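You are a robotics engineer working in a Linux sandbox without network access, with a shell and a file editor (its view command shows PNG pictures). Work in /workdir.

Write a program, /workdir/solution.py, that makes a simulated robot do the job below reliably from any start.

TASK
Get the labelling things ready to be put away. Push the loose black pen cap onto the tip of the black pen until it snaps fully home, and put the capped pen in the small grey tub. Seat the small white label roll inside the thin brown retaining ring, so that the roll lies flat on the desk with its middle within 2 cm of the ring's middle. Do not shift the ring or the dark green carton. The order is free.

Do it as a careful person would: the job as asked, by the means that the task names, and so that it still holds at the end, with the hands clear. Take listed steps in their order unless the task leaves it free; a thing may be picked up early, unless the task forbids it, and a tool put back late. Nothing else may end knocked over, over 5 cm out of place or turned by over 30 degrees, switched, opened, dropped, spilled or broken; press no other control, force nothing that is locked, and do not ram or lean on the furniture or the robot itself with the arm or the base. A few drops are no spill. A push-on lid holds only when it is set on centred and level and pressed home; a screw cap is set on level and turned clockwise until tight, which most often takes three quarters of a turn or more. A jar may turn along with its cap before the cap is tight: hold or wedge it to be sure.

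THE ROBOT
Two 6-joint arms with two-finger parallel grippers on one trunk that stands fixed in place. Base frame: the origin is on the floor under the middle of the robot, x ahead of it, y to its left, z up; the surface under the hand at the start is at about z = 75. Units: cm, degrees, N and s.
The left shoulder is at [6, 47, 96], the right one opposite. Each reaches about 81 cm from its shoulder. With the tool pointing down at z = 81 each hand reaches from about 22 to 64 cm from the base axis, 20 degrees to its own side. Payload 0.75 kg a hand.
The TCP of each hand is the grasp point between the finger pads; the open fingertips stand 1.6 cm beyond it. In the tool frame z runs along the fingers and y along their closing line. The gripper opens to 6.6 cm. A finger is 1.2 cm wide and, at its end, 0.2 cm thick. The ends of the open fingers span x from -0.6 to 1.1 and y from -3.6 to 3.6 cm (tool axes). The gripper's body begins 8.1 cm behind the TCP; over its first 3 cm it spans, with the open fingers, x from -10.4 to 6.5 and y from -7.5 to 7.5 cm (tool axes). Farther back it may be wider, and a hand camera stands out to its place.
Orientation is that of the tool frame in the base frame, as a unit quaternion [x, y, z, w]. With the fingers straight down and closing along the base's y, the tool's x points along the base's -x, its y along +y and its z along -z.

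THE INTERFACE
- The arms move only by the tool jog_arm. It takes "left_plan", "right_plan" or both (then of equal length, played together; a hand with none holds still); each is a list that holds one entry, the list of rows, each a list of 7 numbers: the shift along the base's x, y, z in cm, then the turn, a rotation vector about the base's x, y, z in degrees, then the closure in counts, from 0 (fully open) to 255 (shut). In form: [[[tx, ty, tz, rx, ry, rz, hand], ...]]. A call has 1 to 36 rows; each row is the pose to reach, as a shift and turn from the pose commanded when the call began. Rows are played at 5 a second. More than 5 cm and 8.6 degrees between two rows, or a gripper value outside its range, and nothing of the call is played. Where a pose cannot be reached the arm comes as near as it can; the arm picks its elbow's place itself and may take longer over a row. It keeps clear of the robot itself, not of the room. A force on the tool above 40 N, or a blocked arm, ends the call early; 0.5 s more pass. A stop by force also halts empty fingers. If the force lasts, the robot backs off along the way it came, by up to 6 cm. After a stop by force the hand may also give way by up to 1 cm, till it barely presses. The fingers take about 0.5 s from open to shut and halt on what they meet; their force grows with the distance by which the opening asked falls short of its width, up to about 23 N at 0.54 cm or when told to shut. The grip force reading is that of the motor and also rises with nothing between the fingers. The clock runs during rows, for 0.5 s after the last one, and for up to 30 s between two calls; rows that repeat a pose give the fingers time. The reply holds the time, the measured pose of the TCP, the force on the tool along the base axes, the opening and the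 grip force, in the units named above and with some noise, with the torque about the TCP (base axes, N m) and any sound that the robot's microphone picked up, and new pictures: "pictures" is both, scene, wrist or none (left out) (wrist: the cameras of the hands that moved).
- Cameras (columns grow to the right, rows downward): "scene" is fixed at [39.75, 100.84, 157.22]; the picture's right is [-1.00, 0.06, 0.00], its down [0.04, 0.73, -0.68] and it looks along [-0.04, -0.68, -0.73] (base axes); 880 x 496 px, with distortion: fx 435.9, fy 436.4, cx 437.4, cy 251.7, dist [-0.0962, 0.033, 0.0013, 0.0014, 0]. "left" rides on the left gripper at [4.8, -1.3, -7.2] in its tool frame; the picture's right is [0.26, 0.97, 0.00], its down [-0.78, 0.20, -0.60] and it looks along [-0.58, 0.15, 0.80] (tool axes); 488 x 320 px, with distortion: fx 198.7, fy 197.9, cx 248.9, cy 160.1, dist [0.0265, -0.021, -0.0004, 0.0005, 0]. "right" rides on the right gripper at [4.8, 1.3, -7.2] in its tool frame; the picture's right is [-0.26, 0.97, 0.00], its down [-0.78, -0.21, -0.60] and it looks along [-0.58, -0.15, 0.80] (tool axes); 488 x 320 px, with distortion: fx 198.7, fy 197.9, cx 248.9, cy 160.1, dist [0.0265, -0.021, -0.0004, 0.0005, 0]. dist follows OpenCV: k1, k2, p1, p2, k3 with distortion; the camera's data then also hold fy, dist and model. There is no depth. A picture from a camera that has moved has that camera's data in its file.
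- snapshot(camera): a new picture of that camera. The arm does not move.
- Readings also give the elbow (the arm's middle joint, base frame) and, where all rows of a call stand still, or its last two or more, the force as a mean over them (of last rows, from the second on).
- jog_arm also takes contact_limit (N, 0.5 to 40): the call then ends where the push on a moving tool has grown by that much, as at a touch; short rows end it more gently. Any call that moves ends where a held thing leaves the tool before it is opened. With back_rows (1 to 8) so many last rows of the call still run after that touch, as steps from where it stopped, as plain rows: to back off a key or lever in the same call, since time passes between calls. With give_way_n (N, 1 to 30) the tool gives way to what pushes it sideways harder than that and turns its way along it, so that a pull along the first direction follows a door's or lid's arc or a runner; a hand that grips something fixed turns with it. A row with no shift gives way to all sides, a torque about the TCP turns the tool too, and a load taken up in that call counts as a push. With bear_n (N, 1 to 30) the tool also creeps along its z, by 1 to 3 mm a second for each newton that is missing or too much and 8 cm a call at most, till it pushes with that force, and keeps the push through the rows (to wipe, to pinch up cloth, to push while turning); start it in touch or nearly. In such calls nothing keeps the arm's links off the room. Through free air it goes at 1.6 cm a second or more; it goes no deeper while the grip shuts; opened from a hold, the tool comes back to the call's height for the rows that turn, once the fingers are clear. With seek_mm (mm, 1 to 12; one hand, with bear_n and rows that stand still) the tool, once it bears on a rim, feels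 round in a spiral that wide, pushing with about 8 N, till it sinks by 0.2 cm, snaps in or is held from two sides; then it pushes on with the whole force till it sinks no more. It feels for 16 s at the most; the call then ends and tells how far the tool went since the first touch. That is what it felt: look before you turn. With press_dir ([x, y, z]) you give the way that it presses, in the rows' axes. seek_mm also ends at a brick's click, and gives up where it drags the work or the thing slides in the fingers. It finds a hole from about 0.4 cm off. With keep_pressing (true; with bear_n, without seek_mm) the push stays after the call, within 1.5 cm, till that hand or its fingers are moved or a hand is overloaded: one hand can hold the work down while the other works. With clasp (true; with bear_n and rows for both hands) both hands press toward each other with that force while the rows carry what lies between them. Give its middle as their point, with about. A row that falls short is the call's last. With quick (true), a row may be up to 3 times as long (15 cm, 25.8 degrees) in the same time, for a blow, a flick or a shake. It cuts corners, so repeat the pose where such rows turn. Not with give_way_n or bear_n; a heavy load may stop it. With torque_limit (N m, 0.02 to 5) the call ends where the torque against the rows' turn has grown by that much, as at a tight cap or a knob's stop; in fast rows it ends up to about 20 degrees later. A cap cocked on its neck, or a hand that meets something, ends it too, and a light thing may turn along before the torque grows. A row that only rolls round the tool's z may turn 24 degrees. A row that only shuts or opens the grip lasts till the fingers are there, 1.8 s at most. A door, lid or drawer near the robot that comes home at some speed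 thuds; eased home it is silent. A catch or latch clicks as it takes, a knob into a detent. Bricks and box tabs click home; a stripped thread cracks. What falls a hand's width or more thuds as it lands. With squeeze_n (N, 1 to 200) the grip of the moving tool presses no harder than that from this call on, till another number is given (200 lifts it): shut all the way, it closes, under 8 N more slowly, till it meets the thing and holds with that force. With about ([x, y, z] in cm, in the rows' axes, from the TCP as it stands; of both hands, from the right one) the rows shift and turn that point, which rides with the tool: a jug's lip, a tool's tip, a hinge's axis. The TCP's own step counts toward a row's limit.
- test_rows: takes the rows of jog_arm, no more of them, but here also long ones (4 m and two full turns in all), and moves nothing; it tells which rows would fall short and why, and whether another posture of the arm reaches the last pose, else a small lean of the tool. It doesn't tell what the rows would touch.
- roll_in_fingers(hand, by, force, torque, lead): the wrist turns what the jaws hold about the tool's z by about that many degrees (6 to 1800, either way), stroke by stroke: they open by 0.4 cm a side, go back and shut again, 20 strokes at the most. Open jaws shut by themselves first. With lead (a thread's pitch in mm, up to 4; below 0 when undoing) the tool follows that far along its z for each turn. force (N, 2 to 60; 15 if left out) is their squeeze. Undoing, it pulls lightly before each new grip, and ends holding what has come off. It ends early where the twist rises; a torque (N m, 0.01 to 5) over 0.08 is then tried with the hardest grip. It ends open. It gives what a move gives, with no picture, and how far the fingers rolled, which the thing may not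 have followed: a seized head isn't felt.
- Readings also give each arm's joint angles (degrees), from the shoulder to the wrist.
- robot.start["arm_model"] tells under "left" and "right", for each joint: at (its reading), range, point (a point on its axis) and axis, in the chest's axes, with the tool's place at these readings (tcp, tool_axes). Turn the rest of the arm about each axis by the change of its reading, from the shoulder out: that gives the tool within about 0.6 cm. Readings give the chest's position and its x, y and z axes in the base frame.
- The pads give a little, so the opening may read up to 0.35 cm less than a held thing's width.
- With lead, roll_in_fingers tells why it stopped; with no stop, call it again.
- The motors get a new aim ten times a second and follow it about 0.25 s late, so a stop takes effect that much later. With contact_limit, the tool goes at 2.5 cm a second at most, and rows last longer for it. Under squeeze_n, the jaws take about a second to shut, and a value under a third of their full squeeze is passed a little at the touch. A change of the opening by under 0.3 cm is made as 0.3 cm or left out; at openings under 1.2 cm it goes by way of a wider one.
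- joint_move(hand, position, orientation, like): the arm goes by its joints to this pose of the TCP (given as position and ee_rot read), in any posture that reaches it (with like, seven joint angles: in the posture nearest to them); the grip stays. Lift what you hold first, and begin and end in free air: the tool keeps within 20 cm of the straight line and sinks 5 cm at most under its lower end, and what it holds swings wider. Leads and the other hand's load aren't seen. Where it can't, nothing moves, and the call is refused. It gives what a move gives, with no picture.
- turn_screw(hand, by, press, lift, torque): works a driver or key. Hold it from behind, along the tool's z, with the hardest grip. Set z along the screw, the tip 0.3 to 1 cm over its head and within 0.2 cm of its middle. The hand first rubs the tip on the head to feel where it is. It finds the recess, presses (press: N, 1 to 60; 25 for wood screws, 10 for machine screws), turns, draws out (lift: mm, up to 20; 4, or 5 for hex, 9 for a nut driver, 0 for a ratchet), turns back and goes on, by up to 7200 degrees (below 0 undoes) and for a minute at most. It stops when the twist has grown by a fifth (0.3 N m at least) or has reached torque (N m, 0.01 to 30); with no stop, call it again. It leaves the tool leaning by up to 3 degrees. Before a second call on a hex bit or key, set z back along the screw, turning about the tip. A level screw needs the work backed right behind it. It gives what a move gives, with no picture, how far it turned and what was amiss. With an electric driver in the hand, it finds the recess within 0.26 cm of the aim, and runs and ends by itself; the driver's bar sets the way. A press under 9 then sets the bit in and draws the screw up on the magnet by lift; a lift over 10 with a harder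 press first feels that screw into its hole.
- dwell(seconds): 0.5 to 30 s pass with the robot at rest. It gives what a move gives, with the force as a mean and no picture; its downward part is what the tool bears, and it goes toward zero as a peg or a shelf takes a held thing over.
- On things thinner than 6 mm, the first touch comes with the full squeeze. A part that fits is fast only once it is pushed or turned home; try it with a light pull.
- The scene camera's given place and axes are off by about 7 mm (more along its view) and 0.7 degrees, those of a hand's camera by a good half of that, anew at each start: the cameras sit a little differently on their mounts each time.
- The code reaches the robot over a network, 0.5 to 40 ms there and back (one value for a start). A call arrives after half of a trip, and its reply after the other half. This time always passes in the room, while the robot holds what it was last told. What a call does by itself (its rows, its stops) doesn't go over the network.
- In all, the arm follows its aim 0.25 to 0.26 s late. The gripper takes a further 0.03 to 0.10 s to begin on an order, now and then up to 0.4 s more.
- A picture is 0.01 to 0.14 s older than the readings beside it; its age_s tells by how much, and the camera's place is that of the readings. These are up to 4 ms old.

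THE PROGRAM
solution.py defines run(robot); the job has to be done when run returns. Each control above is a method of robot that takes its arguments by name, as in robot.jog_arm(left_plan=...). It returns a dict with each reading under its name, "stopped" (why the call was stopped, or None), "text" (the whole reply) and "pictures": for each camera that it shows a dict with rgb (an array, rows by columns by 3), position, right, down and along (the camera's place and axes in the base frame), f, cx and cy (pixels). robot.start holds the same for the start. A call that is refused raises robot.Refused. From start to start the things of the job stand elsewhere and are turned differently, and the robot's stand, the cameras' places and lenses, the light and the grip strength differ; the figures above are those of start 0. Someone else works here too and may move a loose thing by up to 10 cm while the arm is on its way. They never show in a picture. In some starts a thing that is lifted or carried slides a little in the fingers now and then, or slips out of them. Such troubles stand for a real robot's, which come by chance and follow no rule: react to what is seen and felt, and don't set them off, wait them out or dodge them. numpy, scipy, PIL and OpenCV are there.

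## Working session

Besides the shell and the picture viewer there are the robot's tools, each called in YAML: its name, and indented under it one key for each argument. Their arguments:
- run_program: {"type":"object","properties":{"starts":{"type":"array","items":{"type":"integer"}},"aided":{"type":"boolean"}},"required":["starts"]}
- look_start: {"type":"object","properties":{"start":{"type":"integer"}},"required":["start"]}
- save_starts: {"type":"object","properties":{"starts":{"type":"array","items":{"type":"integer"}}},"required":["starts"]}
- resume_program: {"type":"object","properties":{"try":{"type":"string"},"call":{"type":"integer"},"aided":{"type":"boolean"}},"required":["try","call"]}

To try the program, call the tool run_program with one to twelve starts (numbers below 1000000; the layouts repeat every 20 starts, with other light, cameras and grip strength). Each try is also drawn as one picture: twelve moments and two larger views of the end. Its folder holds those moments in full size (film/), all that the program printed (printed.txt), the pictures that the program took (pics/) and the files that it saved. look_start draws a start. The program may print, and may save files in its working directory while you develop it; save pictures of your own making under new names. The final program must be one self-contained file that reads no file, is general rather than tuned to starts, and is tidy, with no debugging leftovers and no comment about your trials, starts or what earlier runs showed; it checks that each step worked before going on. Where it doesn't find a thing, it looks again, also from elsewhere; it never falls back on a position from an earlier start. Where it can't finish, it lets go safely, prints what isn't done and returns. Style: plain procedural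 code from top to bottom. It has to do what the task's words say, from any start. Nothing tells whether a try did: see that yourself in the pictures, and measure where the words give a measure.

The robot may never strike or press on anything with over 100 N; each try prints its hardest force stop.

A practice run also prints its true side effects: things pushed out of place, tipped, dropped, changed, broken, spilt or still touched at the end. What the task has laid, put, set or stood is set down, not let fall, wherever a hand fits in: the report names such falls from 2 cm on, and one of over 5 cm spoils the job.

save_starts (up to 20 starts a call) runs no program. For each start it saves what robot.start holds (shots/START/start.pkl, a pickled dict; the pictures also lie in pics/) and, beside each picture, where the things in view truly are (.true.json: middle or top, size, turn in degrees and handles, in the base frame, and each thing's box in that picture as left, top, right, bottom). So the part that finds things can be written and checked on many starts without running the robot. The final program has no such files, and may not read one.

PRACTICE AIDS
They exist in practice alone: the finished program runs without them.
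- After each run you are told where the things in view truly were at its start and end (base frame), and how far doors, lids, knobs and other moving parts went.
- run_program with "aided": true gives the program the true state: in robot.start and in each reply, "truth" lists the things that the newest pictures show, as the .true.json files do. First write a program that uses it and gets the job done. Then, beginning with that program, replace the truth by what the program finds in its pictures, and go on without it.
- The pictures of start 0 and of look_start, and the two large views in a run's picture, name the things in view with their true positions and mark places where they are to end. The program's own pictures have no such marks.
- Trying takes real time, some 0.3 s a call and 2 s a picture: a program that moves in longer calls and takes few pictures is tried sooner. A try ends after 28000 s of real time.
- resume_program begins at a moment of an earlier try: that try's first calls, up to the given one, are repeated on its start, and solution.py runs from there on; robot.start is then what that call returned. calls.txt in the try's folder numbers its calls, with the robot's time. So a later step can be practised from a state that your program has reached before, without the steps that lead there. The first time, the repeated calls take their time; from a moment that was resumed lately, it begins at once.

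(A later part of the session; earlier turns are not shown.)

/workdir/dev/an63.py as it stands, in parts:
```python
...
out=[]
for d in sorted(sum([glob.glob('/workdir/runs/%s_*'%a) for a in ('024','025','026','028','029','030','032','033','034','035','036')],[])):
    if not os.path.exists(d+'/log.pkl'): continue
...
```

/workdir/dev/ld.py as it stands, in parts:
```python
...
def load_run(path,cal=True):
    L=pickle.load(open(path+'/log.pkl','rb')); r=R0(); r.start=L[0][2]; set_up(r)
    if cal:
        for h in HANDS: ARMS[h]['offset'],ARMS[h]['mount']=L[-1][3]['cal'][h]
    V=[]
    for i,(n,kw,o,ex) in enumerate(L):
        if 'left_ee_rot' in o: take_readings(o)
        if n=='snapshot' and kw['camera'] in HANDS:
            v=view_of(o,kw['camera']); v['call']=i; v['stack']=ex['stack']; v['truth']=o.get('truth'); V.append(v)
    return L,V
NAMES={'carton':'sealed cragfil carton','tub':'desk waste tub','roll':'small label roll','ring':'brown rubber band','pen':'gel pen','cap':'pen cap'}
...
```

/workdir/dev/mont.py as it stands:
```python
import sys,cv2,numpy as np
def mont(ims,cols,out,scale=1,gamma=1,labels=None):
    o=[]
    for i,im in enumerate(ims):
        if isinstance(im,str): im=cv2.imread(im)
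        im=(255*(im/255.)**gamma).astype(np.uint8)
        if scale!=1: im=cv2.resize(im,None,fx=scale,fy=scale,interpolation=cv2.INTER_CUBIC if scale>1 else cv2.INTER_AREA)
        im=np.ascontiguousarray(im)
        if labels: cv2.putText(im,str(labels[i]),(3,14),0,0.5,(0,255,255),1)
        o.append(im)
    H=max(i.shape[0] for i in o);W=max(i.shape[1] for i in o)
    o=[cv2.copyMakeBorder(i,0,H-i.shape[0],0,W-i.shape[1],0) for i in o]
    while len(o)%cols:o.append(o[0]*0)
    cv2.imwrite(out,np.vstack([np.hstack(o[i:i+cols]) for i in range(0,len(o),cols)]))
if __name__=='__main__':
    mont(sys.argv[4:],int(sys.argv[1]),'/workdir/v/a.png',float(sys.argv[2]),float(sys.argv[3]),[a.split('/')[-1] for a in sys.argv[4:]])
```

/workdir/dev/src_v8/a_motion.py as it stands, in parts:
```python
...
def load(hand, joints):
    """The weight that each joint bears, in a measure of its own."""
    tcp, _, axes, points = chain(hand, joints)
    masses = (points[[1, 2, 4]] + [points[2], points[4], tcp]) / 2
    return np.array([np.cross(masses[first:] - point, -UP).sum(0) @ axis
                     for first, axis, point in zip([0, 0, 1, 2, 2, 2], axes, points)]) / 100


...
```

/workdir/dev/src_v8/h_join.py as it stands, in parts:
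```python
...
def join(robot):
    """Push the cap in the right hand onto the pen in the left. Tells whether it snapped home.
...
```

run_program:
  starts: [410,411,412,413,414,415,416,417,418,419]
  aided: false

```text
start 410: the program ran to its end; ended at 253 s after 170 calls; force stops 0; side effects: none; picture: runs/037_start410/film.png
truly, at the start (base frame, cm): gel pen middle [57.0, -0.8, 85.8], turned -90.0 degrees; desk waste tub middle [46.5, 18.0, 78.0], turned -118.0 degrees; small label roll middle [58.0, -28.2, 76.8], turned 114.0 degrees; bare desk strip top [47.7, 8.0, 75.0], turned -90.0 degrees; pen cap middle [52.7, -8.5, 85.7], turned 0.0 degrees; sealed cragfil carton middle [53.0, -5.0, 80.1], turned -90.0 degrees; brown rubber band middle [42.1, -39.5, 75.1], turned -89.0 degrees; near dust flap of the y-series carton middle [61.7, 47.5, 86.7], turned to 142.0 degrees (shut 0.0, open 150.0); ink pad middle [67.0, 62.0, 75.6], turned -90.0 degrees; tester switch middle [69.4, -29.6, 78.9], turned to -12.0 degrees (shut -12.0, open 12.0); y-series carton tuck flap middle [72.8, 41.1, 95.7], turned to 18.0 degrees (shut 4.0, open 90.0)
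truly, at the end (base frame, cm): gel pen middle [46.9, 17.3, 77.9], turned 32.0 degrees; desk waste tub middle [46.4, 18.3, 78.0], turned -118.0 degrees; small label roll middle [42.3, -39.5, 76.8], turned 113.0 degrees; bare desk strip top [47.7, 8.0, 75.0], turned -90.0 degrees; pen cap middle [44.0, 23.0, 76.2], turned -174.0 degrees; brown rubber band middle [42.1, -39.5, 75.1], turned -89.0 degrees; near dust flap of the y-series carton middle [61.7, 47.5, 86.7], turned to 142.0 degrees (shut 0.0, open 150.0); sealed cragfil carton middle [53.1, -5.4, 80.1], turned -92.0 degrees; tester switch middle [69.4, -29.6, 78.9], turned to -12.0 degrees (shut -12.0, open 12.0); y-series carton tuck flap middle [72.8, 41.1, 95.7], turned to 18.0 degrees (shut 4.0, open 90.0); y-series carton lid middle [72.8, 41.0, 90.4], turned to 100.0 degrees (shut 0.0, open 175.0); sponge middle [67.0, -45.0, 76.6]; lot k pouch middle [72.1, 32.3, 77.2]; lot k pouch middle [72.0, 32.4, 76.3]; lot k pouch middle [71.7, 32.3, 75.4]; test key middle [74.8, -29.6, 78.8], slid to -0.0 (shut 0.0, open 0.2)
truly, parts that move: near dust flap of the y-series carton turns from 0 (shut) to 150 (open) degrees: 142 at the start, 142 to 142 on the way, 142 at the end; tester switch turns from -12 (shut) to 12 (open) degrees: -12 at the start, -12 to -12 on the way, -12 at the end; y-series carton tuck flap turns from 4 (shut) to 90 (open) degrees: 18 at the start, 18 to 18 on the way, 18 at the end; y-series carton lid turns from 0 (shut) to 175 (open) degrees: 100 at the start, 100 to 100 on the way, 100 at the end; test key slides from 0 (shut) to 2 (open) mm: -0 at the start, -0 to -0 on the way, -0 at the end; contact bar turns from 0 (shut) to 110 (open) degrees: 110 at the start, 110 to 110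 on the way, 110 at the end
done: cap the pen
done: put the pen in the tub
done: seat the roll in the ring

start 411: the program ran to its end; ended at 300 s after 191 calls; force stops 0; side effects: none; picture: runs/037_start411/film.png
truly, at the start (base frame, cm): gel pen middle [57.0, 4.2, 85.8], turned -90.0 degrees; desk waste tub middle [46.2, 17.3, 78.0], turned -40.0 degrees; small label roll middle [56.0, -11.4, 76.8], turned -13.0 degrees; bare desk strip top [47.7, 13.0, 75.0], turned -90.0 degrees; pen cap middle [52.7, -3.5, 85.7], turned 0.0 degrees; sealed cragfil carton middle [53.0, 0.0, 80.1], turned -90.0 degrees; brown rubber band middle [50.5, -31.9, 75.1], turned -89.0 degrees; tester switch middle [69.4, -24.6, 78.9], turned to -12.0 degrees (shut -12.0, open 12.0)
truly, at the end (base frame, cm): gel pen middle [46.9, 17.6, 77.9], turned 110.0 degrees; desk waste tub middle [45.9, 17.3, 78.0], turned -41.0 degrees; small label roll middle [50.0, -31.7, 76.8], turned 16.0 degrees; bare desk strip top [47.7, 13.0, 75.0], turned -90.0 degrees; brown rubber band middle [50.5, -31.9, 75.1], turned -89.0 degrees; pen cap middle [40.7, 16.0, 76.2], turned -97.0 degrees; near dust flap of the y-series carton middle [61.7, 52.5, 86.7], turned to 142.0 degrees (shut 0.0, open 150.0); tester switch middle [69.4, -24.6, 78.9], turned to -12.0 degrees (shut -12.0, open 12.0); sponge middle [67.0, -40.0, 76.6]; y-series carton tuck flap middle [72.8, 46.1, 95.7], turned to 18.0 degrees (shut 4.0, open 90.0); y-series carton lid middle [72.8, 46.0, 90.4], turned to 100.0 degrees (shut 0.0, open 175.0); sealed cragfil carton middle [53.0, 0.0, 80.1], turned -90.0 degrees; lot k pouch middle [72.1, 37.3, 77.2]; lot k pouch middle [72.0, 37.4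, 76.3]; test key middle [74.8, -24.6, 78.8], slid to -0.0 (shut 0.0, open 0.2); lot k pouch middle [71.7, 37.3, 75.4]
truly, parts that move: tester switch turns from -12 (shut) to 12 (open) degrees: -12 at the start, -12 to -12 on the way, -12 at the end; near dust flap of the y-series carton turns from 0 (shut) to 150 (open) degrees: 142 at the start, 142 to 142 on the way, 142 at the end; y-series carton tuck flap turns from 4 (shut) to 90 (open) degrees: 18 at the start, 18 to 18 on the way, 18 at the end; y-series carton lid turns from 0 (shut) to 175 (open) degrees: 100 at the start, 100 to 100 on the way, 100 at the end; test key slides from 0 (shut) to 2 (open) mm: -0 at the start, -0 to -0 on the way, -0 at the end; contact bar turns from 0 (shut) to 110 (open) degrees: 110 at the start, 110 to 110 on the way, 110 at the end
done: cap the pen
done: put the pen in the tub
done: seat the roll in the ring

start 412: the program ran to its end; ended at 261 s after 164 calls; force stops 0; side effects: none; picture: runs/037_start412/film.png
truly, at the start (base frame, cm): gel pen middle [57.0, -0.8, 85.8], turned -90.0 degrees; desk waste tub middle [46.6, 8.9, 78.0], turned 60.0 degrees; small label roll middle [57.9, -31.4, 76.8], turned -64.0 degrees; bare desk strip top [47.7, 8.0, 75.0], turned -90.0 degrees; pen cap middle [52.7, -8.5, 85.7], turned 0.0 degrees; brown rubber band middle [40.7, -26.7, 75.1], turned -89.0 degrees; sealed cragfil carton middle [53.0, -5.0, 80.1], turned -90.0 degrees
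truly, at the end (base frame, cm): gel pen middle [45.5, 8.8, 78.1], turned -84.0 degrees; desk waste tub middle [46.6, 8.9, 78.0], turned 60.0 degrees; small label roll middle [40.7, -26.8, 76.8], turned -63.0 degrees; bare desk strip top [47.7, 8.0, 75.0], turned -90.0 degrees; brown rubber band middle [40.7, -26.7, 75.1], turned -89.0 degrees; near dust flap of the y-series carton middle [61.7, 47.5, 86.7], turned to 142.0 degrees (shut 0.0, open 150.0); pen cap middle [51.9, 9.5, 76.4], turned 96.0 degrees; sealed cragfil carton middle [53.0, -5.2, 80.1], turned -91.0 degrees; tester switch middle [69.4, -29.6, 78.9], turned to -12.0 degrees (shut -12.0, open 12.0); y-series carton tuck flap middle [72.8, 41.1, 95.7], turned to 18.0 degrees (shut 4.0, open 90.0); y-series carton lid middle [72.8, 41.0, 90.4], turned to 100.0 degrees (shut 0.0, open 175.0); sponge middle [67.0, -45.0, 76.6]; lot k pouch middle [72.1, 32.4, 77.2]; lot k pouch middle [71.9, 32.4, 76.3]; lot k pouch middle [71.7, 32.4, 75.4]; test key middle [74.8, -29.6, 78.8], slid to -0.0 (shut 0.0, open 0.2)
truly, parts that move: near dust flap of the y-series carton turns from 0 (shut) to 150 (open) degrees: 142 at the start, 142 to 142 on the way, 142 at the end; y-series carton tuck flap turns from 4 (shut) to 90 (open) degrees: 18 at the start, 18 to 18 on the way, 18 at the end; y-series carton lid turns from 0 (shut) to 175 (open) degrees: 100 at the start, 100 to 100 on the way, 100 at the end; tester switch turns from -12 (shut) to 12 (open) degrees: -12 at the start, -12 to -12 on the way, -12 at the end; test key slides from 0 (shut) to 2 (open) mm: -0 at the start, -0 to -0 on the way, -0 at the end; contact bar turns from 0 (shut) to 110 (open) degrees: 110 at the start, 110 to 110 on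 the way, 110 at the end
done: cap the pen
done: put the pen in the tub
done: seat the roll in the ring

start 413: the program ran to its end; ended at 241 s after 157 calls; force stops 0; side effects: none; picture: runs/037_start413/film.png
truly, at the start (base frame, cm): gel pen middle [52.0, 4.2, 85.8], turned -90.0 degrees; desk waste tub middle [41.2, 29.4, 78.0], turned 149.0 degrees; small label roll middle [39.4, -17.7, 76.8], turned -102.0 degrees; bare desk strip top [42.7, 13.0, 75.0], turned -90.0 degrees; pen cap middle [47.7, -3.5, 85.7], turned 0.0 degrees; sealed cragfil carton middle [48.0, 0.0, 80.1], turned -90.0 degrees; bare phone screen middle [66.2, 13.5, 75.4], turned -93.0 degrees; lot h pouch middle [67.1, 3.2, 75.6]; silicone work mat middle [67.5, 13.0, 75.1], turned -89.0 degrees; protective film middle [66.9, 22.5, 75.6], its own corners [[58.4, 25.4, 75.6], [58.9, 18.5, 75.6], [74.6, 19.6, 75.6], [74.1, 26.5, 75.6]], 100% lying open; filmed phone screen middle [66.5, 22.5, 75.4], turned -86.0 degrees; brown rubber band middle [45.5, -36.0, 75.1], turned -89.0 degrees
truly, at the end (base frame, cm): gel pen middle [42.2, 29.8, 78.1], turned 121.0 degrees; desk waste tub middle [41.2, 29.4, 78.0], turned 149.0 degrees; small label roll middle [45.6, -35.9, 76.8], turned -100.0 degrees; bare desk strip top [42.7, 13.0, 75.0], turned -90.0 degrees; pen cap middle [36.3, 27.3, 76.4], turned -68.0 degrees; brown rubber band middle [45.5, -36.0, 75.1], turned -89.0 degrees; near dust flap of the y-series carton middle [56.7, 52.5, 86.7], turned to 142.0 degrees (shut 0.0, open 150.0); tester switch middle [64.4, -24.6, 78.9], turned to -12.0 degrees (shut -12.0, open 12.0); sponge middle [62.0, -40.0, 76.6]; y-series carton tuck flap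 middle [67.8, 46.1, 95.7], turned to 18.0 degrees (shut 4.0, open 90.0); y-series carton lid middle [67.8, 46.0, 90.4], turned to 100.0 degrees (shut 0.0, open 175.0); lot k pouch middle [67.1, 37.4, 77.2]; protective film middle [66.9, 22.5, 75.6], its own corners [[58.4, 25.4, 75.6], [58.9, 18.5, 75.6], [74.6, 19.6, 75.6], [74.1, 26.5, 75.6]], 100% lying open; filmed phone screen middle [66.5, 22.5, 75.4], turned -86.0 degrees; lot k pouch middle [66.9, 37.4, 76.3]; lot k pouch middle [66.7, 37.4, 75.4]
truly, parts that move: near dust flap of the y-series carton turns from 0 (shut) to 150 (open) degrees: 142 at the start, 142 to 142 on the way, 142 at the end; y-series carton tuck flap turns from 4 (shut) to 90 (open) degrees: 18 at the start, 18 to 18 on the way, 18 at the end; y-series carton lid turns from 0 (shut) to 175 (open) degrees: 100 at the start, 100 to 100 on the way, 100 at the end; tester switch turns from -12 (shut) to 12 (open) degrees: -12 at the start, -12 to -12 on the way, -12 at the end; test key slides from 0 (shut) to 2 (open) mm: -0 at the start, -0 to -0 on the way, -0 at the end; contact bar turns from 0 (shut) to 110 (open) degrees: 110 at the start, 110 to 110 on the way, 110 at the end
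done: cap the pen
done: put the pen in the tub
done: seat the roll in the ring

start 414: the program ran to its end; ended at 236 s after 155 calls; force stops 0; side effects: none; picture: runs/037_start414/film.png
truly, at the start (base frame, cm): gel pen middle [52.0, 4.2, 85.8], turned -90.0 degrees; desk waste tub middle [36.0, 16.8, 78.0], turned 42.0 degrees; small label roll middle [38.0, -20.8, 76.8], turned -155.0 degrees; bare desk strip top [42.7, 13.0, 75.0], turned -90.0 degrees; pen cap middle [47.7, -3.5, 85.7], turned 0.0 degrees; sealed cragfil carton middle [48.0, 0.0, 80.1], turned -90.0 degrees; brown rubber band middle [38.4, -33.5, 75.1], turned -89.0 degrees; bare phone screen middle [66.2, 13.5, 75.4], turned -93.0 degrees; silicone work mat middle [67.5, 13.0, 75.1], turned -89.0 degrees; protective film middle [66.9, 22.5, 75.6], its own corners [[58.4, 25.4, 75.6], [58.9, 18.5, 75.6], [74.6, 19.6, 75.6], [74.1, 26.5, 75.6]], 100% lying open; filmed phone screen middle [66.5, 22.5, 75.4], turned -86.0 degrees; lot h pouch middle [67.1, 3.2, 75.6]; tester switch middle [64.4, -24.6, 78.9], turned to -12.0 degrees (shut -12.0, open 12.0)
truly, at the end (base frame, cm): gel pen middle [36.3, 16.9, 77.9], turned 82.0 degrees; desk waste tub middle [35.3, 17.1, 78.0], turned 42.0 degrees; small label roll middle [38.4, -33.5, 76.8], turned -154.0 degrees; bare desk strip top [42.7, 13.0, 75.0], turned -90.0 degrees; brown rubber band middle [38.4, -33.5, 75.1], turned -89.0 degrees; pen cap middle [30.0, 18.0, 76.2], turned -130.0 degrees; near dust flap of the y-series carton middle [56.7, 52.5, 86.7], turned to 142.0 degrees (shut 0.0, open 150.0); tester switch middle [64.4, -24.6, 78.9], turned to -12.0 degrees (shut -12.0, open 12.0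); sponge middle [62.0, -40.0, 76.6]; y-series carton tuck flap middle [67.8, 46.1, 95.7], turned to 18.0 degrees (shut 4.0, open 90.0); y-series carton lid middle [67.8, 46.0, 90.4], turned to 100.0 degrees (shut 0.0, open 175.0); lot k pouch middle [67.1, 37.4, 77.2]; lot k pouch middle [66.9, 37.4, 76.3]; test key middle [69.8, -24.6, 78.8], slid to -0.0 (shut 0.0, open 0.2); protective film middle [66.9, 22.5, 75.6], its own corners [[58.4, 25.4, 75.6], [58.9, 18.5, 75.6], [74.6, 19.6, 75.6], [74.1, 26.5, 75.6]], 100% lying open; filmed phone screen middle [66.5, 22.5, 75.4], turned -86.0 degrees
truly, parts that move: tester switch turns from -12 (shut) to 12 (open) degrees: -12 at the start, -12 to -12 on the way, -12 at the end; near dust flap of the y-series carton turns from 0 (shut) to 150 (open) degrees: 142 at the start, 142 to 142 on the way, 142 at the end; y-series carton tuck flap turns from 4 (shut) to 90 (open) degrees: 18 at the start, 18 to 18 on the way, 18 at the end; y-series carton lid turns from 0 (shut) to 175 (open) degrees: 100 at the start, 100 to 100 on the way, 100 at the end; test key slides from 0 (shut) to 2 (open) mm: -0 at the start, -0 to -0 on the way, -0 at the end; contact bar turns from 0 (shut) to 110 (open) degrees: 110 at the start, 110 to 110 on the way, 110 at the end
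done: cap the pen
done: put the pen in the tub
done: seat the roll in the ring

start 415: the program ran to its end; ended at 288 s after 185 calls; force stops 0; side effects: none; picture: runs/037_start415/film.png
truly, at the start (base frame, cm): gel pen middle [52.0, -0.8, 85.8], turned -90.0 degrees; desk waste tub middle [42.0, 9.3, 78.0], turned -159.0 degrees; small label roll middle [50.0, -28.0, 76.8], turned -90.0 degrees; bare desk strip top [42.7, 8.0, 75.0], turned -90.0 degrees; pen cap middle [47.7, -8.5, 85.7], turned 0.0 degrees; brown rubber band middle [34.1, -29.0, 75.1], turned -91.0 degrees; sealed cragfil carton middle [48.0, -5.0, 80.1], turned -90.0 degrees; near dust flap of the y-series carton middle [56.7, 47.5, 86.7], turned to 142.0 degrees (shut 0.0, open 150.0); ink pad middle [62.0, 62.0, 75.6], turned -90.0 degrees; tester switch middle [64.4, -29.6, 78.9], turned to -12.0 degrees (shut -12.0, open 12.0); y-series carton tuck flap middle [67.8, 41.1, 95.7], turned to 18.0 degrees (shut 4.0, open 90.0); y-series carton lid middle [67.8, 41.0, 90.4], turned to 100.0 degrees (shut 0.0, open 175.0); rubber stamp middle [71.0, 62.0, 78.9], turned -90.0 degrees; test key middle [69.8, -29.6, 78.8], slid to -0.0 (shut 0.0, open 0.2); contact bar middle [74.2, -11.9, 85.2], turned to 110.0 degrees (shut 0.0, open 110.0); tuck-top y-series carton middle [68.0, 47.0, 80.1], turned -92.0 degrees
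truly, at the end (base frame, cm): gel pen middle [42.2, 10.1, 77.9], turned 163.0 degrees; desk waste tub middle [42.0, 9.1, 78.0], turned -159.0 degrees; small label roll middle [34.2, -29.0, 76.8], turned -90.0 degrees; bare desk strip top [42.7, 8.0, 75.0], turned -90.0 degrees; brown rubber band middle [34.1, -29.0, 75.1], turned -91.0 degrees; near dust flap of the y-series carton middle [56.7, 47.5, 86.7], turned to 142.0 degrees (shut 0.0, open 150.0); y-series carton tuck flap middle [67.8, 41.1, 95.7], turned to 18.0 degrees (shut 4.0, open 90.0); tester switch middle [64.4, -29.6, 78.9], turned to -12.0 degrees (shut -12.0, open 12.0); y-series carton lid middle [67.8, 41.0, 90.4], turned to 100.0 degrees (shut 0.0, open 175.0); sealed cragfil carton middle [48.0, -5.0, 80.1], turned -90.0 degrees; sponge middle [62.0, -45.0, 76.6]; lot k pouch middle [67.1, 32.3, 77.2]; lot k pouch middle [67.0, 32.4, 76.3]; lot k pouch middle [66.7, 32.3, 75.4]; test key middle [69.8, -29.6, 78.8], slid to -0.0 (shut 0.0, open 0.2); pen cap middle [40.6, 3.9, 76.2], turned -36.0 degrees
truly, parts that move: near dust flap of the y-series carton turns from 0 (shut) to 150 (open) degrees: 142 at the start, 142 to 142 on the way, 142 at the end; tester switch turns from -12 (shut) to 12 (open) degrees: -12 at the start, -12 to -12 on the way, -12 at the end; y-series carton tuck flap turns from 4 (shut) to 90 (open) degrees: 18 at the start, 18 to 18 on the way, 18 at the end; y-series carton lid turns from 0 (shut) to 175 (open) degrees: 100 at the start, 100 to 100 on the way, 100 at the end; test key slides from 0 (shut) to 2 (open) mm: -0 at the start, -0 to -0 on the way, -0 at the end; contact bar turns from 0 (shut) to 110 (open) degrees: 110 at the start, 110 to 110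 on the way, 110 at the end
done: cap the pen
done: put the pen in the tub
done: seat the roll in the ring

start 416: the program ran to its end; ended at 262 s after 171 calls; force stops 0; side effects: none; picture: runs/037_start416/film.png
truly, at the start (base frame, cm): gel pen middle [57.0, 4.2, 85.8], turned -90.0 degrees; desk waste tub middle [43.1, 15.9, 78.0], turned 93.0 degrees; small label roll middle [51.5, -19.7, 76.8], turned 2.0 degrees; bare desk strip top [47.7, 13.0, 75.0], turned -90.0 degrees; pen cap middle [52.7, -3.5, 85.7], turned 0.0 degrees; sealed cragfil carton middle [53.0, 0.0, 80.1], turned -90.0 degrees; brown rubber band middle [40.0, -34.8, 75.1], turned -89.0 degrees; near dust flap of the y-series carton middle [61.7, 52.5, 86.7], turned to 142.0 degrees (shut 0.0, open 150.0); tester switch middle [69.4, -24.6, 78.9], turned to -12.0 degrees (shut -12.0, open 12.0); ink pad middle [67.0, 67.0, 75.6], turned -90.0 degrees; test key middle [74.8, -24.6, 78.8], slid to -0.0 (shut 0.0, open 0.2); sponge middle [67.0, -40.0, 76.6]; screen tester middle [76.0, -19.0, 77.4], turned -90.0 degrees; y-series carton tuck flap middle [72.8, 46.1, 95.7], turned to 18.0 degrees (shut 4.0, open 90.0); contact bar middle [79.2, -6.9, 85.2], turned to 110.0 degrees (shut 0.0, open 110.0); y-series carton lid middle [72.8, 46.0, 90.4], turned to 100.0 degrees (shut 0.0, open 175.0)
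truly, at the end (base frame, cm): gel pen middle [42.3, 15.3, 77.9], turned -43.0 degrees; desk waste tub middle [43.1, 16.0, 78.0], turned 94.0 degrees; small label roll middle [40.1, -34.8, 76.8], turned 2.0 degrees; bare desk strip top [47.7, 13.0, 75.0], turned -90.0 degrees; brown rubber band middle [40.0, -34.8, 75.1], turned -89.0 degrees; pen cap middle [47.1, 19.5, 76.2], turned 99.0 degrees; near dust flap of the y-series carton middle [61.7, 52.5, 86.7], turned to 142.0 degrees (shut 0.0, open 150.0); tester switch middle [69.4, -24.6, 78.9], turned to -12.0 degrees (shut -12.0, open 12.0); sponge middle [67.0, -40.0, 76.6]; y-series carton tuck flap middle [72.8, 46.1, 95.7], turned to 18.0 degrees (shut 4.0, open 90.0); y-series carton lid middle [72.8, 46.0, 90.4], turned to 100.0 degrees (shut 0.0, open 175.0); sealed cragfil carton middle [53.0, 0.0, 80.1], turned -90.0 degrees; lot k pouch middle [72.1, 37.3, 77.2]; protective film middle [71.9, 22.4, 75.6], its own corners [[63.4, 25.4, 75.6], [63.9, 18.5, 75.6], [79.6, 19.6, 75.6], [79.1, 26.5, 75.6]], 100% lying open; filmed phone screen middle [71.5, 22.5, 75.4], turned -86.0 degrees; test key middle [74.8, -24.6, 78.8], slid to -0.0 (shut 0.0, open 0.2)
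truly, parts that move: near dust flap of the y-series carton turns from 0 (shut) to 150 (open) degrees: 142 at the start, 142 to 142 on the way, 142 at the end; tester switch turns from -12 (shut) to 12 (open) degrees: -12 at the start, -12 to -12 on the way, -12 at the end; test key slides from 0 (shut) to 2 (open) mm: -0 at the start, -0 to -0 on the way, -0 at the end; y-series carton tuck flap turns from 4 (shut) to 90 (open) degrees: 18 at the start, 18 to 18 on the way, 18 at the end; contact bar turns from 0 (shut) to 110 (open) degrees: 110 at the start, 110 to 110 on the way, 110 at the end; y-series carton lid turns from 0 (shut) to 175 (open) degrees: 100 at the start, 100 to 100 on the way, 100 at the end
done: cap the pen
done: put the pen in the tub
done: seat the roll in the ring

start 417: the program ran to its end; ended at 295 s after 190 calls; force stops 0; side effects: none; picture: runs/037_start417/film.png
truly, at the start (base frame, cm): gel pen middle [57.0, 4.2, 85.8], turned -90.0 degrees; desk waste tub middle [45.8, 34.6, 78.0], turned 10.0 degrees; small label roll middle [53.6, -17.4, 76.8], turned -3.0 degrees; bare desk strip top [47.7, 13.0, 75.0], turned -90.0 degrees; pen cap middle [52.7, -3.5, 85.7], turned 0.0 degrees; brown rubber band middle [39.4, -29.1, 75.1], turned -89.0 degrees; sealed cragfil carton middle [53.0, 0.0, 80.1], turned -90.0 degrees
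truly, at the end (base frame, cm): gel pen middle [46.5, 34.3, 78.0], turned 52.0 degrees; desk waste tub middle [45.7, 35.0, 78.0], turned 11.0 degrees; small label roll middle [39.7, -29.2, 76.8], turned -4.0 degrees; bare desk strip top [47.7, 13.0, 75.0], turned -90.0 degrees; brown rubber band middle [39.4, -29.1, 75.1], turned -89.0 degrees; pen cap middle [41.7, 38.6, 76.2], turned -154.0 degrees; near dust flap of the y-series carton middle [61.7, 52.5, 86.7], turned to 142.0 degrees (shut 0.0, open 150.0); tester switch middle [69.4, -24.6, 78.9], turned to -12.0 degrees (shut -12.0, open 12.0); sponge middle [67.0, -40.0, 76.6]; y-series carton tuck flap middle [72.8, 46.1, 95.7], turned to 18.0 degrees (shut 4.0, open 90.0); y-series carton lid middle [72.8, 46.0, 90.4], turned to 100.0 degrees (shut 0.0, open 175.0); sealed cragfil carton middle [53.0, 0.0, 80.1], turned -90.0 degrees; lot k pouch middle [72.1, 37.3, 77.2]; lot k pouch middle [72.0, 37.4, 76.3]; protective film middle [71.9, 22.4, 75.6], its own corners [[63.4, 25.4, 75.6], [63.9, 18.5, 75.6], [79.6, 19.6, 75.6], [79.1, 26.5, 75.6]], 100% lying open; filmed phone screen middle [71.5, 22.5, 75.4], turned -86.0 degrees
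truly, parts that move: near dust flap of the y-series carton turns from 0 (shut) to 150 (open) degrees: 142 at the start, 142 to 142 on the way, 142 at the end; y-series carton tuck flap turns from 4 (shut) to 90 (open) degrees: 18 at the start, 18 to 18 on the way, 18 at the end; tester switch turns from -12 (shut) to 12 (open) degrees: -12 at the start, -12 to -12 on the way, -12 at the end; y-series carton lid turns from 0 (shut) to 175 (open) degrees: 100 at the start, 100 to 100 on the way, 100 at the end; test key slides from 0 (shut) to 2 (open) mm: -0 at the start, -0 to -0 on the way, -0 at the end; contact bar turns from 0 (shut) to 110 (open) degrees: 110 at the start, 110 to 110 on the way, 110 at the end
done: cap the pen
done: put the pen in the tub
done: seat the roll in the ring

start 418: the program ran to its end; ended at 271 s after 168 calls; force stops 0; side effects: none; picture: runs/037_start418/film.png
truly, at the start (base frame, cm): gel pen middle [57.0, 9.2, 85.8], turned -90.0 degrees; desk waste tub middle [43.2, 36.5, 78.0], turned 48.0 degrees; small label roll middle [55.6, -28.5, 76.8], turned -6.0 degrees; bare desk strip top [47.7, 18.0, 75.0], turned -90.0 degrees; brown rubber band middle [40.0, -14.4, 75.1], turned -89.0 degrees; pen cap middle [52.7, 1.5, 85.7], turned 0.0 degrees; sealed cragfil carton middle [53.0, 5.0, 80.1], turned -90.0 degrees; tester switch middle [69.4, -19.6, 78.9], turned to -12.0 degrees (shut -12.0, open 12.0)
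truly, at the end (base frame, cm): gel pen middle [43.0, 37.5, 78.0], turned -174.0 degrees; desk waste tub middle [43.2, 36.5, 78.0], turned 48.0 degrees; small label roll middle [40.1, -14.4, 76.8], turned -5.0 degrees; bare desk strip top [47.7, 18.0, 75.0], turned -90.0 degrees; pen cap middle [44.4, 31.3, 76.2], turned -21.0 degrees; brown rubber band middle [40.0, -14.4, 75.1], turned -89.0 degrees; sealed cragfil carton middle [53.0, 5.0, 80.1], turned -90.0 degrees; sponge middle [67.0, -35.0, 76.6]; tester switch middle [69.4, -19.6, 78.9], turned to -12.0 degrees (shut -12.0, open 12.0); near dust flap of the y-series carton middle [61.7, 57.5, 86.7], turned to 142.0 degrees (shut 0.0, open 150.0); protective film middle [71.9, 27.5, 75.6], its own corners [[63.4, 30.4, 75.6], [63.9, 23.5, 75.6], [79.6, 24.6, 75.6], [79.1, 31.5, 75.6]], 100% lying open; filmed phone screen middle [71.5, 27.5, 75.4], turned -86.0 degrees; y-series carton tuck flap middle [72.8, 51.1, 95.7], turned to 18.0 degrees (shut 4.0, open 90.0); y-series carton lid middle [72.8, 51.0, 90.4], turned to 100.0 degrees (shut 0.0, open 175.0); microfibre cloth middle [64.4, -51.3, 75.1], its own corners [[57.5, -44.8, 75.1], [58.1, -57.6, 75.2], [70.9, -57.5, 75.1], [70.3, -44.7, 75.3]], 100% lying open; bare phone screen middle [71.2, 18.5, 75.4], turned -93.0 degrees
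truly, parts that move: tester switch turns from -12 (shut) to 12 (open) degrees: -12 at the start, -12 to -12 on the way, -12 at the end; near dust flap of the y-series carton turns from 0 (shut) to 150 (open) degrees: 142 at the start, 142 to 142 on the way, 142 at the end; y-series carton tuck flap turns from 4 (shut) to 90 (open) degrees: 18 at the start, 18 to 18 on the way, 18 at the end; y-series carton lid turns from 0 (shut) to 175 (open) degrees: 100 at the start, 100 to 100 on the way, 100 at the end; test key slides from 0 (shut) to 2 (open) mm: -0 at the start, -0 to -0 on the way, -0 at the end; contact bar turns from 0 (shut) to 110 (open) degrees: 110 at the start, 110 to 110 on the way, 110 at the end
done: cap the pen
done: put the pen in the tub
done: seat the roll in the ring

start 419: the program ran to its end; ended at 292 s after 188 calls; force stops 0; side effects: none; picture: runs/037_start419/film.png
truly, at the start (base frame, cm): gel pen middle [57.0, 9.2, 85.8], turned -90.0 degrees; desk waste tub middle [46.0, 36.9, 78.0], turned -174.0 degrees; small label roll middle [55.2, -20.6, 76.8], turned -160.0 degrees; bare desk strip top [47.7, 18.0, 75.0], turned -90.0 degrees; pen cap middle [52.7, 1.5, 85.7], turned 0.0 degrees; sealed cragfil carton middle [53.0, 5.0, 80.1], turned -90.0 degrees; brown rubber band middle [43.8, -24.4, 75.1], turned -89.0 degrees; tester switch middle [69.4, -19.6, 78.9], turned to -12.0 degrees (shut -12.0, open 12.0)
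truly, at the end (base frame, cm): gel pen middle [46.5, 36.3, 77.9], turned 46.0 degrees; desk waste tub middle [45.8, 37.1, 78.0], turned -173.0 degrees; small label roll middle [43.8, -24.6, 76.8], turned -162.0 degrees; bare desk strip top [47.7, 18.0, 75.0], turned -90.0 degrees; brown rubber band middle [43.8, -24.4, 75.1], turned -89.0 degrees; pen cap middle [42.1, 40.9, 76.2], turned -166.0 degrees; sealed cragfil carton middle [53.0, 5.0, 80.1], turned -90.0 degrees; sponge middle [67.0, -35.0, 76.6]; tester switch middle [69.4, -19.6, 78.9], turned to -12.0 degrees (shut -12.0, open 12.0); near dust flap of the y-series carton middle [61.7, 57.5, 86.7], turned to 142.0 degrees (shut 0.0, open 150.0); protective film middle [71.9, 27.5, 75.6], its own corners [[63.4, 30.4, 75.6], [63.9, 23.5, 75.6], [79.6, 24.6, 75.6], [79.1, 31.5, 75.6]], 100% lying open; filmed phone screen middle [71.5, 27.5, 75.4], turned -86.0 degrees; y-series carton tuck flap middle [72.8, 51.1, 95.7], turned to 18.0 degrees (shut 4.0, open 90.0); y-series carton lid middle [72.8, 51.0, 90.4], turned to 100.0 degrees (shut 0.0, open 175.0); microfibre cloth middle [64.4, -51.3, 75.1], its own corners [[57.5, -44.8, 75.1], [58.1, -57.6, 75.2], [70.9, -57.5, 75.1], [70.3, -44.7, 75.3]], 100% lying open; bare phone screen middle [71.2, 18.5, 75.4], turned -93.0 degrees
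truly, parts that move: tester switch turns from -12 (shut) to 12 (open) degrees: -12 at the start, -12 to -12 on the way, -12 at the end; near dust flap of the y-series carton turns from 0 (shut) to 150 (open) degrees: 142 at the start, 142 to 142 on the way, 142 at the end; y-series carton tuck flap turns from 4 (shut) to 90 (open) degrees: 18 at the start, 18 to 18 on the way, 18 at the end; y-series carton lid turns from 0 (shut) to 175 (open) degrees: 100 at the start, 100 to 100 on the way, 100 at the end; test key slides from 0 (shut) to 2 (open) mm: -0 at the start, -0 to -0 on the way, -0 at the end; contact bar turns from 0 (shut) to 110 (open) degrees: 110 at the start, 110 to 110 on the way, 110 at the end
done: cap the pen
done: put the pen in the tub
done: seat the roll in the ring
```

```bash
cd /workdir/dev; cat > an85.py <<'EOF'
from ld import *
import os
for d in sorted(sum([glob.glob('/workdir/runs/%s_*'%a) for a in sys.argv[1:]],[])):
    if not os.path.exists(d+'/log.pkl'): continue
    L=pickle.load(open(d+'/log.pkl','rb'))
    for nm in ('carton','ring'):
        last=None
        for i,l in enumerate(L):
            for x in l[2].get('truth') or []:
                if x['name']==NAMES[nm]:
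                    c=(x['centre'],x.get('yaw'))
                    if last and (np.abs(np.subtract(c[0],last[0][0])).max()>0.05 or abs(c[1]-last[0][1])>0.5): print(os.path.basename(d),nm,'calls',last[1],i,last[0],c,'/'.join(l[3]['stack'][1:5]))
                    last=c,i
EOF
python3 an85.py 026 028 029 030 033 034 035 036; sed -n 1,3p ../runs/037_start410/calls.txt | cut -c1-200; ls ../runs/037_start410
```

```text
026_start25 ring calls 164 165 ([36.4, -14.5, 75.1], -89.0) ([36.1, -13.7, 75.2], -93.0) seat_roll/approach/g/travel
026_start25 ring calls 186 187 ([36.1, -13.7, 75.2], -93.0) ([36.0, -13.7, 75.1], -93.0) seat_roll/<genexpr>/take/g
026_start32 carton calls 40 41 ([53.0, -5.0, 80.1], -90.0) ([53.1, -5.4, 80.1], -92.0) cap_pen/fetch/take/set_gap
028_start50 carton calls 47 48 ([53.0, -5.0, 80.1], -90.0) ([53.0, -5.3, 80.1], -91.0) cap_pen/fetch/take/set_gap
028_start50 carton calls 263 264 ([53.0, -5.3, 80.1], -91.0) ([53.0, -5.2, 80.1], -91.0) cap_pen/empty_hands/set_down/release
028_start50 carton calls 288 289 ([53.0, -5.2, 80.1], -91.0) ([53.0, -5.1, 80.1], -91.0) cap_pen/fetch/take/set_gap
028_start52 carton calls 42 43 ([53.0, -5.0, 80.1], -90.0) ([53.0, -5.3, 80.1], -91.0) cap_pen/fetch/take/set_gap
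029_start42 carton calls 61 62 ([48.0, 0.0, 80.1], -90.0) ([48.1, 0.0, 80.1], -90.0) cap_pen/fetch/take/set_gap
029_start45 carton calls 60 61 ([48.0, 0.0, 80.1], -90.0) ([47.8, -0.1, 80.1], -91.0) cap_pen/fetch/take/set_gap
029_start48 carton calls 40 41 ([48.0, 0.0, 80.1], -90.0) ([48.0, 0.1, 80.1], -90.0) cap_pen/fetch/take/set_gap
029_start48 carton calls 158 159 ([48.0, 0.1, 80.1], -90.0) ([48.0, -0.1, 80.1], -90.0) cap_pen/empty_hands/set_down/release
029_start48 carton calls 195 196 ([48.0, -0.1, 80.1], -90.0) ([48.0, 0.0, 80.1], -90.0) cap_pen/fetch/take/set_gap
029_start51 carton calls 61 62 ([53.0, 0.0, 80.1], -90.0) ([53.2, 0.0, 80.1], -90.0) cap_pen/fetch/take/set_gap
029_start51 carton calls 158 159 ([53.2, 0.0, 80.1], -90.0) ([53.2, 0.3, 80.1], -89.0) cap_pen/empty_hands/set_down/release
030_start53 carton calls 69 70 ([48.0, 0.0, 80.1], -90.0) ([48.1, 0.0, 80.1], -90.0) cap_pen/fetch/take/set_gap
030_start56 carton calls 45 46 ([53.0, 0.0, 80.1], -90.0) ([53.0, 0.1, 80.1], -90.0) cap_pen/fetch/take/set_gap
033_start208 carton calls 44 45 ([48.0, 0.0, 80.1], -90.0) ([48.0, 0.1, 80.1], -90.0) cap_pen/fetch/take/set_gap
033_start312 carton calls 62 63 ([53.0, -5.0, 80.1], -90.0) ([53.1, -5.0, 80.1], -90.0) cap_pen/fetch/take/set_gap
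033_start313 carton calls 68 69 ([48.0, 0.0, 80.1], -90.0) ([47.9, 0.0, 80.1], -90.0) cap_pen/fetch/take/set_gap
034_start312 carton calls 64 65 ([53.0, -5.0, 80.1], -90.0) ([53.1, -4.9, 80.1], -90.0) cap_pen/fetch/take/set_gap
034_start326 carton calls 61 62 ([48.0, 0.0, 80.1], -90.0) ([48.0, 0.2, 80.1], -89.0) cap_pen/fetch/take/set_gap
034_start326 carton calls 81 82 ([48.0, 0.2, 80.1], -89.0) ([48.0, 0.2, 80.1], -90.0) cap_pen/fetch/take/set_gap
034_start330 carton calls 53 54 ([53.0, -5.0, 80.1], -90.0) ([53.1, -5.4, 80.1], -92.0) cap_pen/fetch/take/set_gap
034_start331 carton calls 47 48 ([53.0, 0.0, 80.1], -90.0) ([53.0, -0.1, 80.1], -90.0) cap_pen/fetch/take/set_gap
034_start331 carton calls 68 69 ([53.0, -0.1, 80.1], -90.0) ([53.0, -0.1, 80.1], -91.0) cap_pen/fetch/take/set_gap
034_start335 carton calls 84 85 ([48.0, -5.0, 80.1], -90.0) ([47.9, -5.0, 80.1], -90.0) cap_pen/fetch/take/set_gap
035_start335 carton calls 47 48 ([48.0, -5.0, 80.1], -90.0) ([48.0, -4.9, 80.1], -90.0) cap_pen/fetch/take/set_gap
035_start352 carton calls 182 183 ([53.0, -5.0, 80.1], -90.0) ([52.9, -5.0, 80.1], -90.0) cap_pen/empty_hands/set_down/lower
036_start347 carton calls 95 96 ([48.0, 0.0, 80.1], -90.0) ([48.0, 0.1, 80.1], -90.0) cap_pen/fetch/take/set_gap
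036_start353 carton calls 183 184 ([48.0, 0.0, 80.1], -90.0) ([48.0, 0.1, 80.1], -90.0) cap_pen/fetch/take/set_gap
1 6.0 s jog_arm
2 6.0 s snapshot
3 6.0 s snapshot
calls.txt
film
film.png
pics
printed.txt
solution.py
```

```bash
cd /workdir/dev; for r in 026_start32 028_start50 028_start52 034_start330 035_start330 033_start310 033_start312 034_start312 034_start332 035_start352 029_start50 029_start52 030_start52 034_start326 029_start45 029_start51; do echo "== $r"; grep -E " (carton|seen|grasp|down|gap) " ../runs/$r/notes.txt | sed '/gap cap/q' | awk '!/grasp/ || (++n%2==0)' | tr '\n' '|' | sed 's/True //g; s/, / /g'; echo; done
```

```text
== 026_start32
25 carton [53.23 -4.88 85.23] 0.31|34 seen pen [57.05 -0.56 85.74] 0.33|34 grasp 0 45 -5 0.32|39 down [-0.04 -0.11 -0.22]|41 gap pen 0.86|59 seen pen [42.01 30.78 75.36] -88.1|59 grasp 0 40 0 0.32|64 down [-0.03 0.02 -0.04]|66 gap pen 0.86|75 seen cap [52.94 -9.09 85.78] 87.88|75 grasp 0 45 0 0.4|81 down [0.05 -0.03 0.02]|83 gap cap 0.88|
== 028_start50
25 carton [54.04 -4.6 85.01] 0.34|34 seen pen [58.03 -0.56 85.51] 0.41|34 grasp 0 45 -10 0.16|45 down [0.06 0.08 0.14]|46 down [-0.07 0.14 -0.39]|48 gap pen 0.84|58 seen cap [53.73 -8.07 85.32] 89.42|58 grasp 0 45 0 0.4|69 down [0.16 -0.08 0.51]|70 down [0.1 -0.02 0.07]|72 gap cap 1.05|
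== 028_start52
25 carton [53.03 -4.63 85.38] 0.21|34 seen pen [57.02 -0.69 85.69] -0.16|34 grasp 0 45 -5 0.24|40 down [0.15 -0.04 0.52]|41 down [-0.03 0.1 -0.23]|43 gap pen 0.86|53 seen cap [52.69 -8.35 86.01] 89.31|53 grasp 0 45 0 0.4|58 down [-0.05 -0.05 0.22]|59 down [-0.01 -0.05 -0.1]|61 gap cap 0.89|
== 034_start330
31 carton [54.14 -4.83 84.86] -0.03|38 seen pen [57.97 -0.65 85.23] 0.21|38 grasp 0 45 -10 0.24|49 down [0.03 -0.02 -0.17]|50 down up [-0.06 0.19 -0.26]|51 down up [-0.08 0.22 -0.26]|52 down up [-0.12 0.2 -0.25]|54 gap pen 0.86|66 seen cap [53.82 -8.84 85.45] 88.38|66 grasp 0 45 0 0.4|71 down [0.05 0.15 0.02]|73 gap cap 1.1|
== 035_start330
31 carton [54.1 -4.78 84.98] 0.22|38 seen pen [57.93 -0.65 85.43] 0.26|38 grasp 0 45 -10 0.16|43 down [-0.09 0.05 -0.21]|44 down up [-0.04 0.05 -0.19]|45 down up [-0.06 0.06 -0.15]|46 down up [-0.07 0.11 -0.07]|48 gap pen 0.86|60 seen cap [53.83 -8.44 85.54] 90.34|60 grasp 0 45 0 0.4|65 down [-0.03 0.04 0.04]|67 gap cap 1.13|
== 033_start310
31 carton [54.1 -4.68 84.98] 0.31|38 seen pen [57.96 -0.61 85.39] 0.39|38 grasp 0 45 -10 0.16|49 down [-0.09 0.09 -0.17]|50 down up [-0.18 0.07 -0.29]|51 down up [-0.19 0.04 -0.26]|52 down up [-0.17 -0.01 -0.03]|69 seen pen [53.5 -3.26 85.37] 2.89|69 grasp 0 45 -10 0.16|79 down [0.04 -0.15 0.5]|80 down [-0.01 0.1 0.02]|82 gap pen 0.86|94 seen cap [53.83 -8.4 85.5] 90.24|94 grasp 0 45 0 0.4|102 down [-0.01 -0.05 0.01]|104 gap cap 1.12|
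== 033_start312
31 carton [52.77 -4.95 85.36] -0.17|38 seen pen [56.73 -0.83 85.87] -0.2|38 grasp 0 45 -5 0.24|43 down [-0.01 -0.1 0.15]|44 down [-0.03 0.06 -0.06]|46 gap pen 0.86|56 seen cap [52.61 -8.57 85.91] 90.17|56 grasp 0 45 0 0.4|61 down [-0.02 -0.02 0.06]|63 gap cap 1.13|
== 034_start312
31 carton [52.92 -4.85 85.05] 0.26|38 seen pen [56.8 -0.69 85.5] 0.4|38 grasp 0 45 -5 0.32|43 down [-0.04 0.01 -0.15]|44 down up [-0.07 0.01 -0.15]|45 down up [-0.06 -0.03 0.13]|47 gap pen 0.86|57 seen cap [52.71 -8.56 85.44] 90.15|57 grasp 0 45 0 0.4|62 down [0.06 -0.03 0.11]|63 down [0.12 0.02 0.08]|65 gap cap 1.13|
== 034_start332
31 carton [53.19 -4.8 85.23] 0.11|38 seen pen [57.08 -0.58 85.61] -0.07|38 grasp 0 45 -5 0.24|47 down [-0.12 0.01 0.04]|49 gap pen 0.85|59 seen cap [52.96 -8.6 85.93] 90.39|59 grasp 0 45 0 0.4|64 down [-0.0 0.05 -0.12]|65 down up [-0.05 0.08 -0.16]|66 down up [-0.05 0.1 -0.12]|68 gap cap 0.9|
== 035_start352
31 carton [53.08 -4.91 85.15] -0.04|38 seen pen [57.0 -0.7 85.58] -0.04|38 grasp 0 45 -5 0.32|43 down [0.03 -0.33 0.45]|44 down [0.15 -0.21 0.58]|45 down [0.12 -0.1 0.32]|46 down [-0.11 0.15 -0.19]|47 down up [-0.17 0.12 0.3]|48 down [-0.01 -0.07 0.34]|50 gap pen 0.85|60 seen cap [52.89 -8.67 85.77] 90.34|60 grasp 0 45 0 0.4|65 down [0.01 -0.07 -0.07]|67 gap cap 1.12|
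== 029_start50
25 carton [54.06 -4.7 84.94] 0.35|34 seen pen [58.0 -0.68 85.35] 0.39|34 grasp 0 45 -10 0.16|42 down [0.09 0.03 -0.06]|59 seen pen [52.55 -5.09 85.33] -2.03|59 grasp 0 45 -15 0.16|65 down [-0.06 -0.12 0.12]|66 down [0.08 0.0 0.09]|67 down [0.13 0.15 0.04]|69 gap pen 0.86|79 seen cap [53.79 -8.22 85.26] 90.46|79 grasp 0 45 0 0.4|84 down [0.14 -0.04 0.13]|85 down [0.04 0.01 0.12]|86 down [0.02 0.04 0.05]|88 gap cap 1.11|
== 029_start52
25 carton [53.16 -4.54 85.28] 0.35|34 seen pen [57.2 -0.46 85.55] 0.2|34 grasp 0 45 -5 0.24|45 down [-0.09 -0.09 0.55]|46 down [0.11 0.04 0.09]|47 down [0.14 0.03 0.43]|49 gap pen 0.0|58 seen pen [57.16 -0.4 85.56] 0.81|58 grasp 0 45 -5 0.24|69 down [0.04 -0.17 0.12]|70 down [0.12 0.05 0.08]|72 gap pen 0.84|82 seen cap [52.78 -8.32 85.95] 90.23|82 grasp 0 45 0 0.4|93 down [-0.04 0.03 -0.12]|94 down up [0.06 -0.01 -0.12]|95 down up [0.13 -0.04 0.05]|97 gap cap 0.89|
== 030_start52
31 carton [53.26 -4.73 85.2] 0.04|38 seen pen [57.13 -0.56 85.66] -0.03|38 grasp 0 45 -5 0.24|47 down [0.05 0.09 -0.15]|48 down up [0.01 0.08 -0.09]|50 gap pen 0.84|60 seen cap [52.98 -8.52 85.77] 89.69|60 grasp 0 45 0 0.4|65 down [0.05 0.11 -0.09]|67 gap cap 0.89|
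== 034_start326
31 carton [47.62 0.18 85.09] 0.11|46 grasp 0 45 0 0.4|53 seen pen [49.58 1.95 85.52] -1.76|60 down [0.01 0.03 -0.01]|62 gap pen 0.88|68 grasp 0 45 0 0.4|74 seen cap [47.49 -3.37 85.7] 90.48|80 down [-0.02 -0.02 -0.12]|82 gap cap 0.94|
== 029_start45
25 carton [47.8 0.05 85.47] 0.09|34 seen pen [51.64 4.09 85.88] -0.1|34 grasp 0 45 0 0.4|40 down [0.05 0.07 0.26]|41 down [-0.0 -0.04 0.04]|43 gap pen 0.86|53 seen cap [47.54 -3.3 85.83] 90.93|53 grasp 0 45 0 0.4|58 down [-0.02 0.05 0.1]|59 down [0.03 0.05 0.08]|61 gap cap 0.93|
== 029_start51
25 carton [52.41 -0.69 85.27] -0.61|34 seen pen [56.46 3.37 85.69] -0.77|34 grasp 0 45 0 0.32|39 down [0.01 0.07 -0.05]|41 gap pen 0.84|51 seen cap [52.15 -3.45 84.76] 90.69|51 grasp 0 45 0 0.4|60 down [0.03 -0.02 0.05]|62 gap cap 1.12|
```

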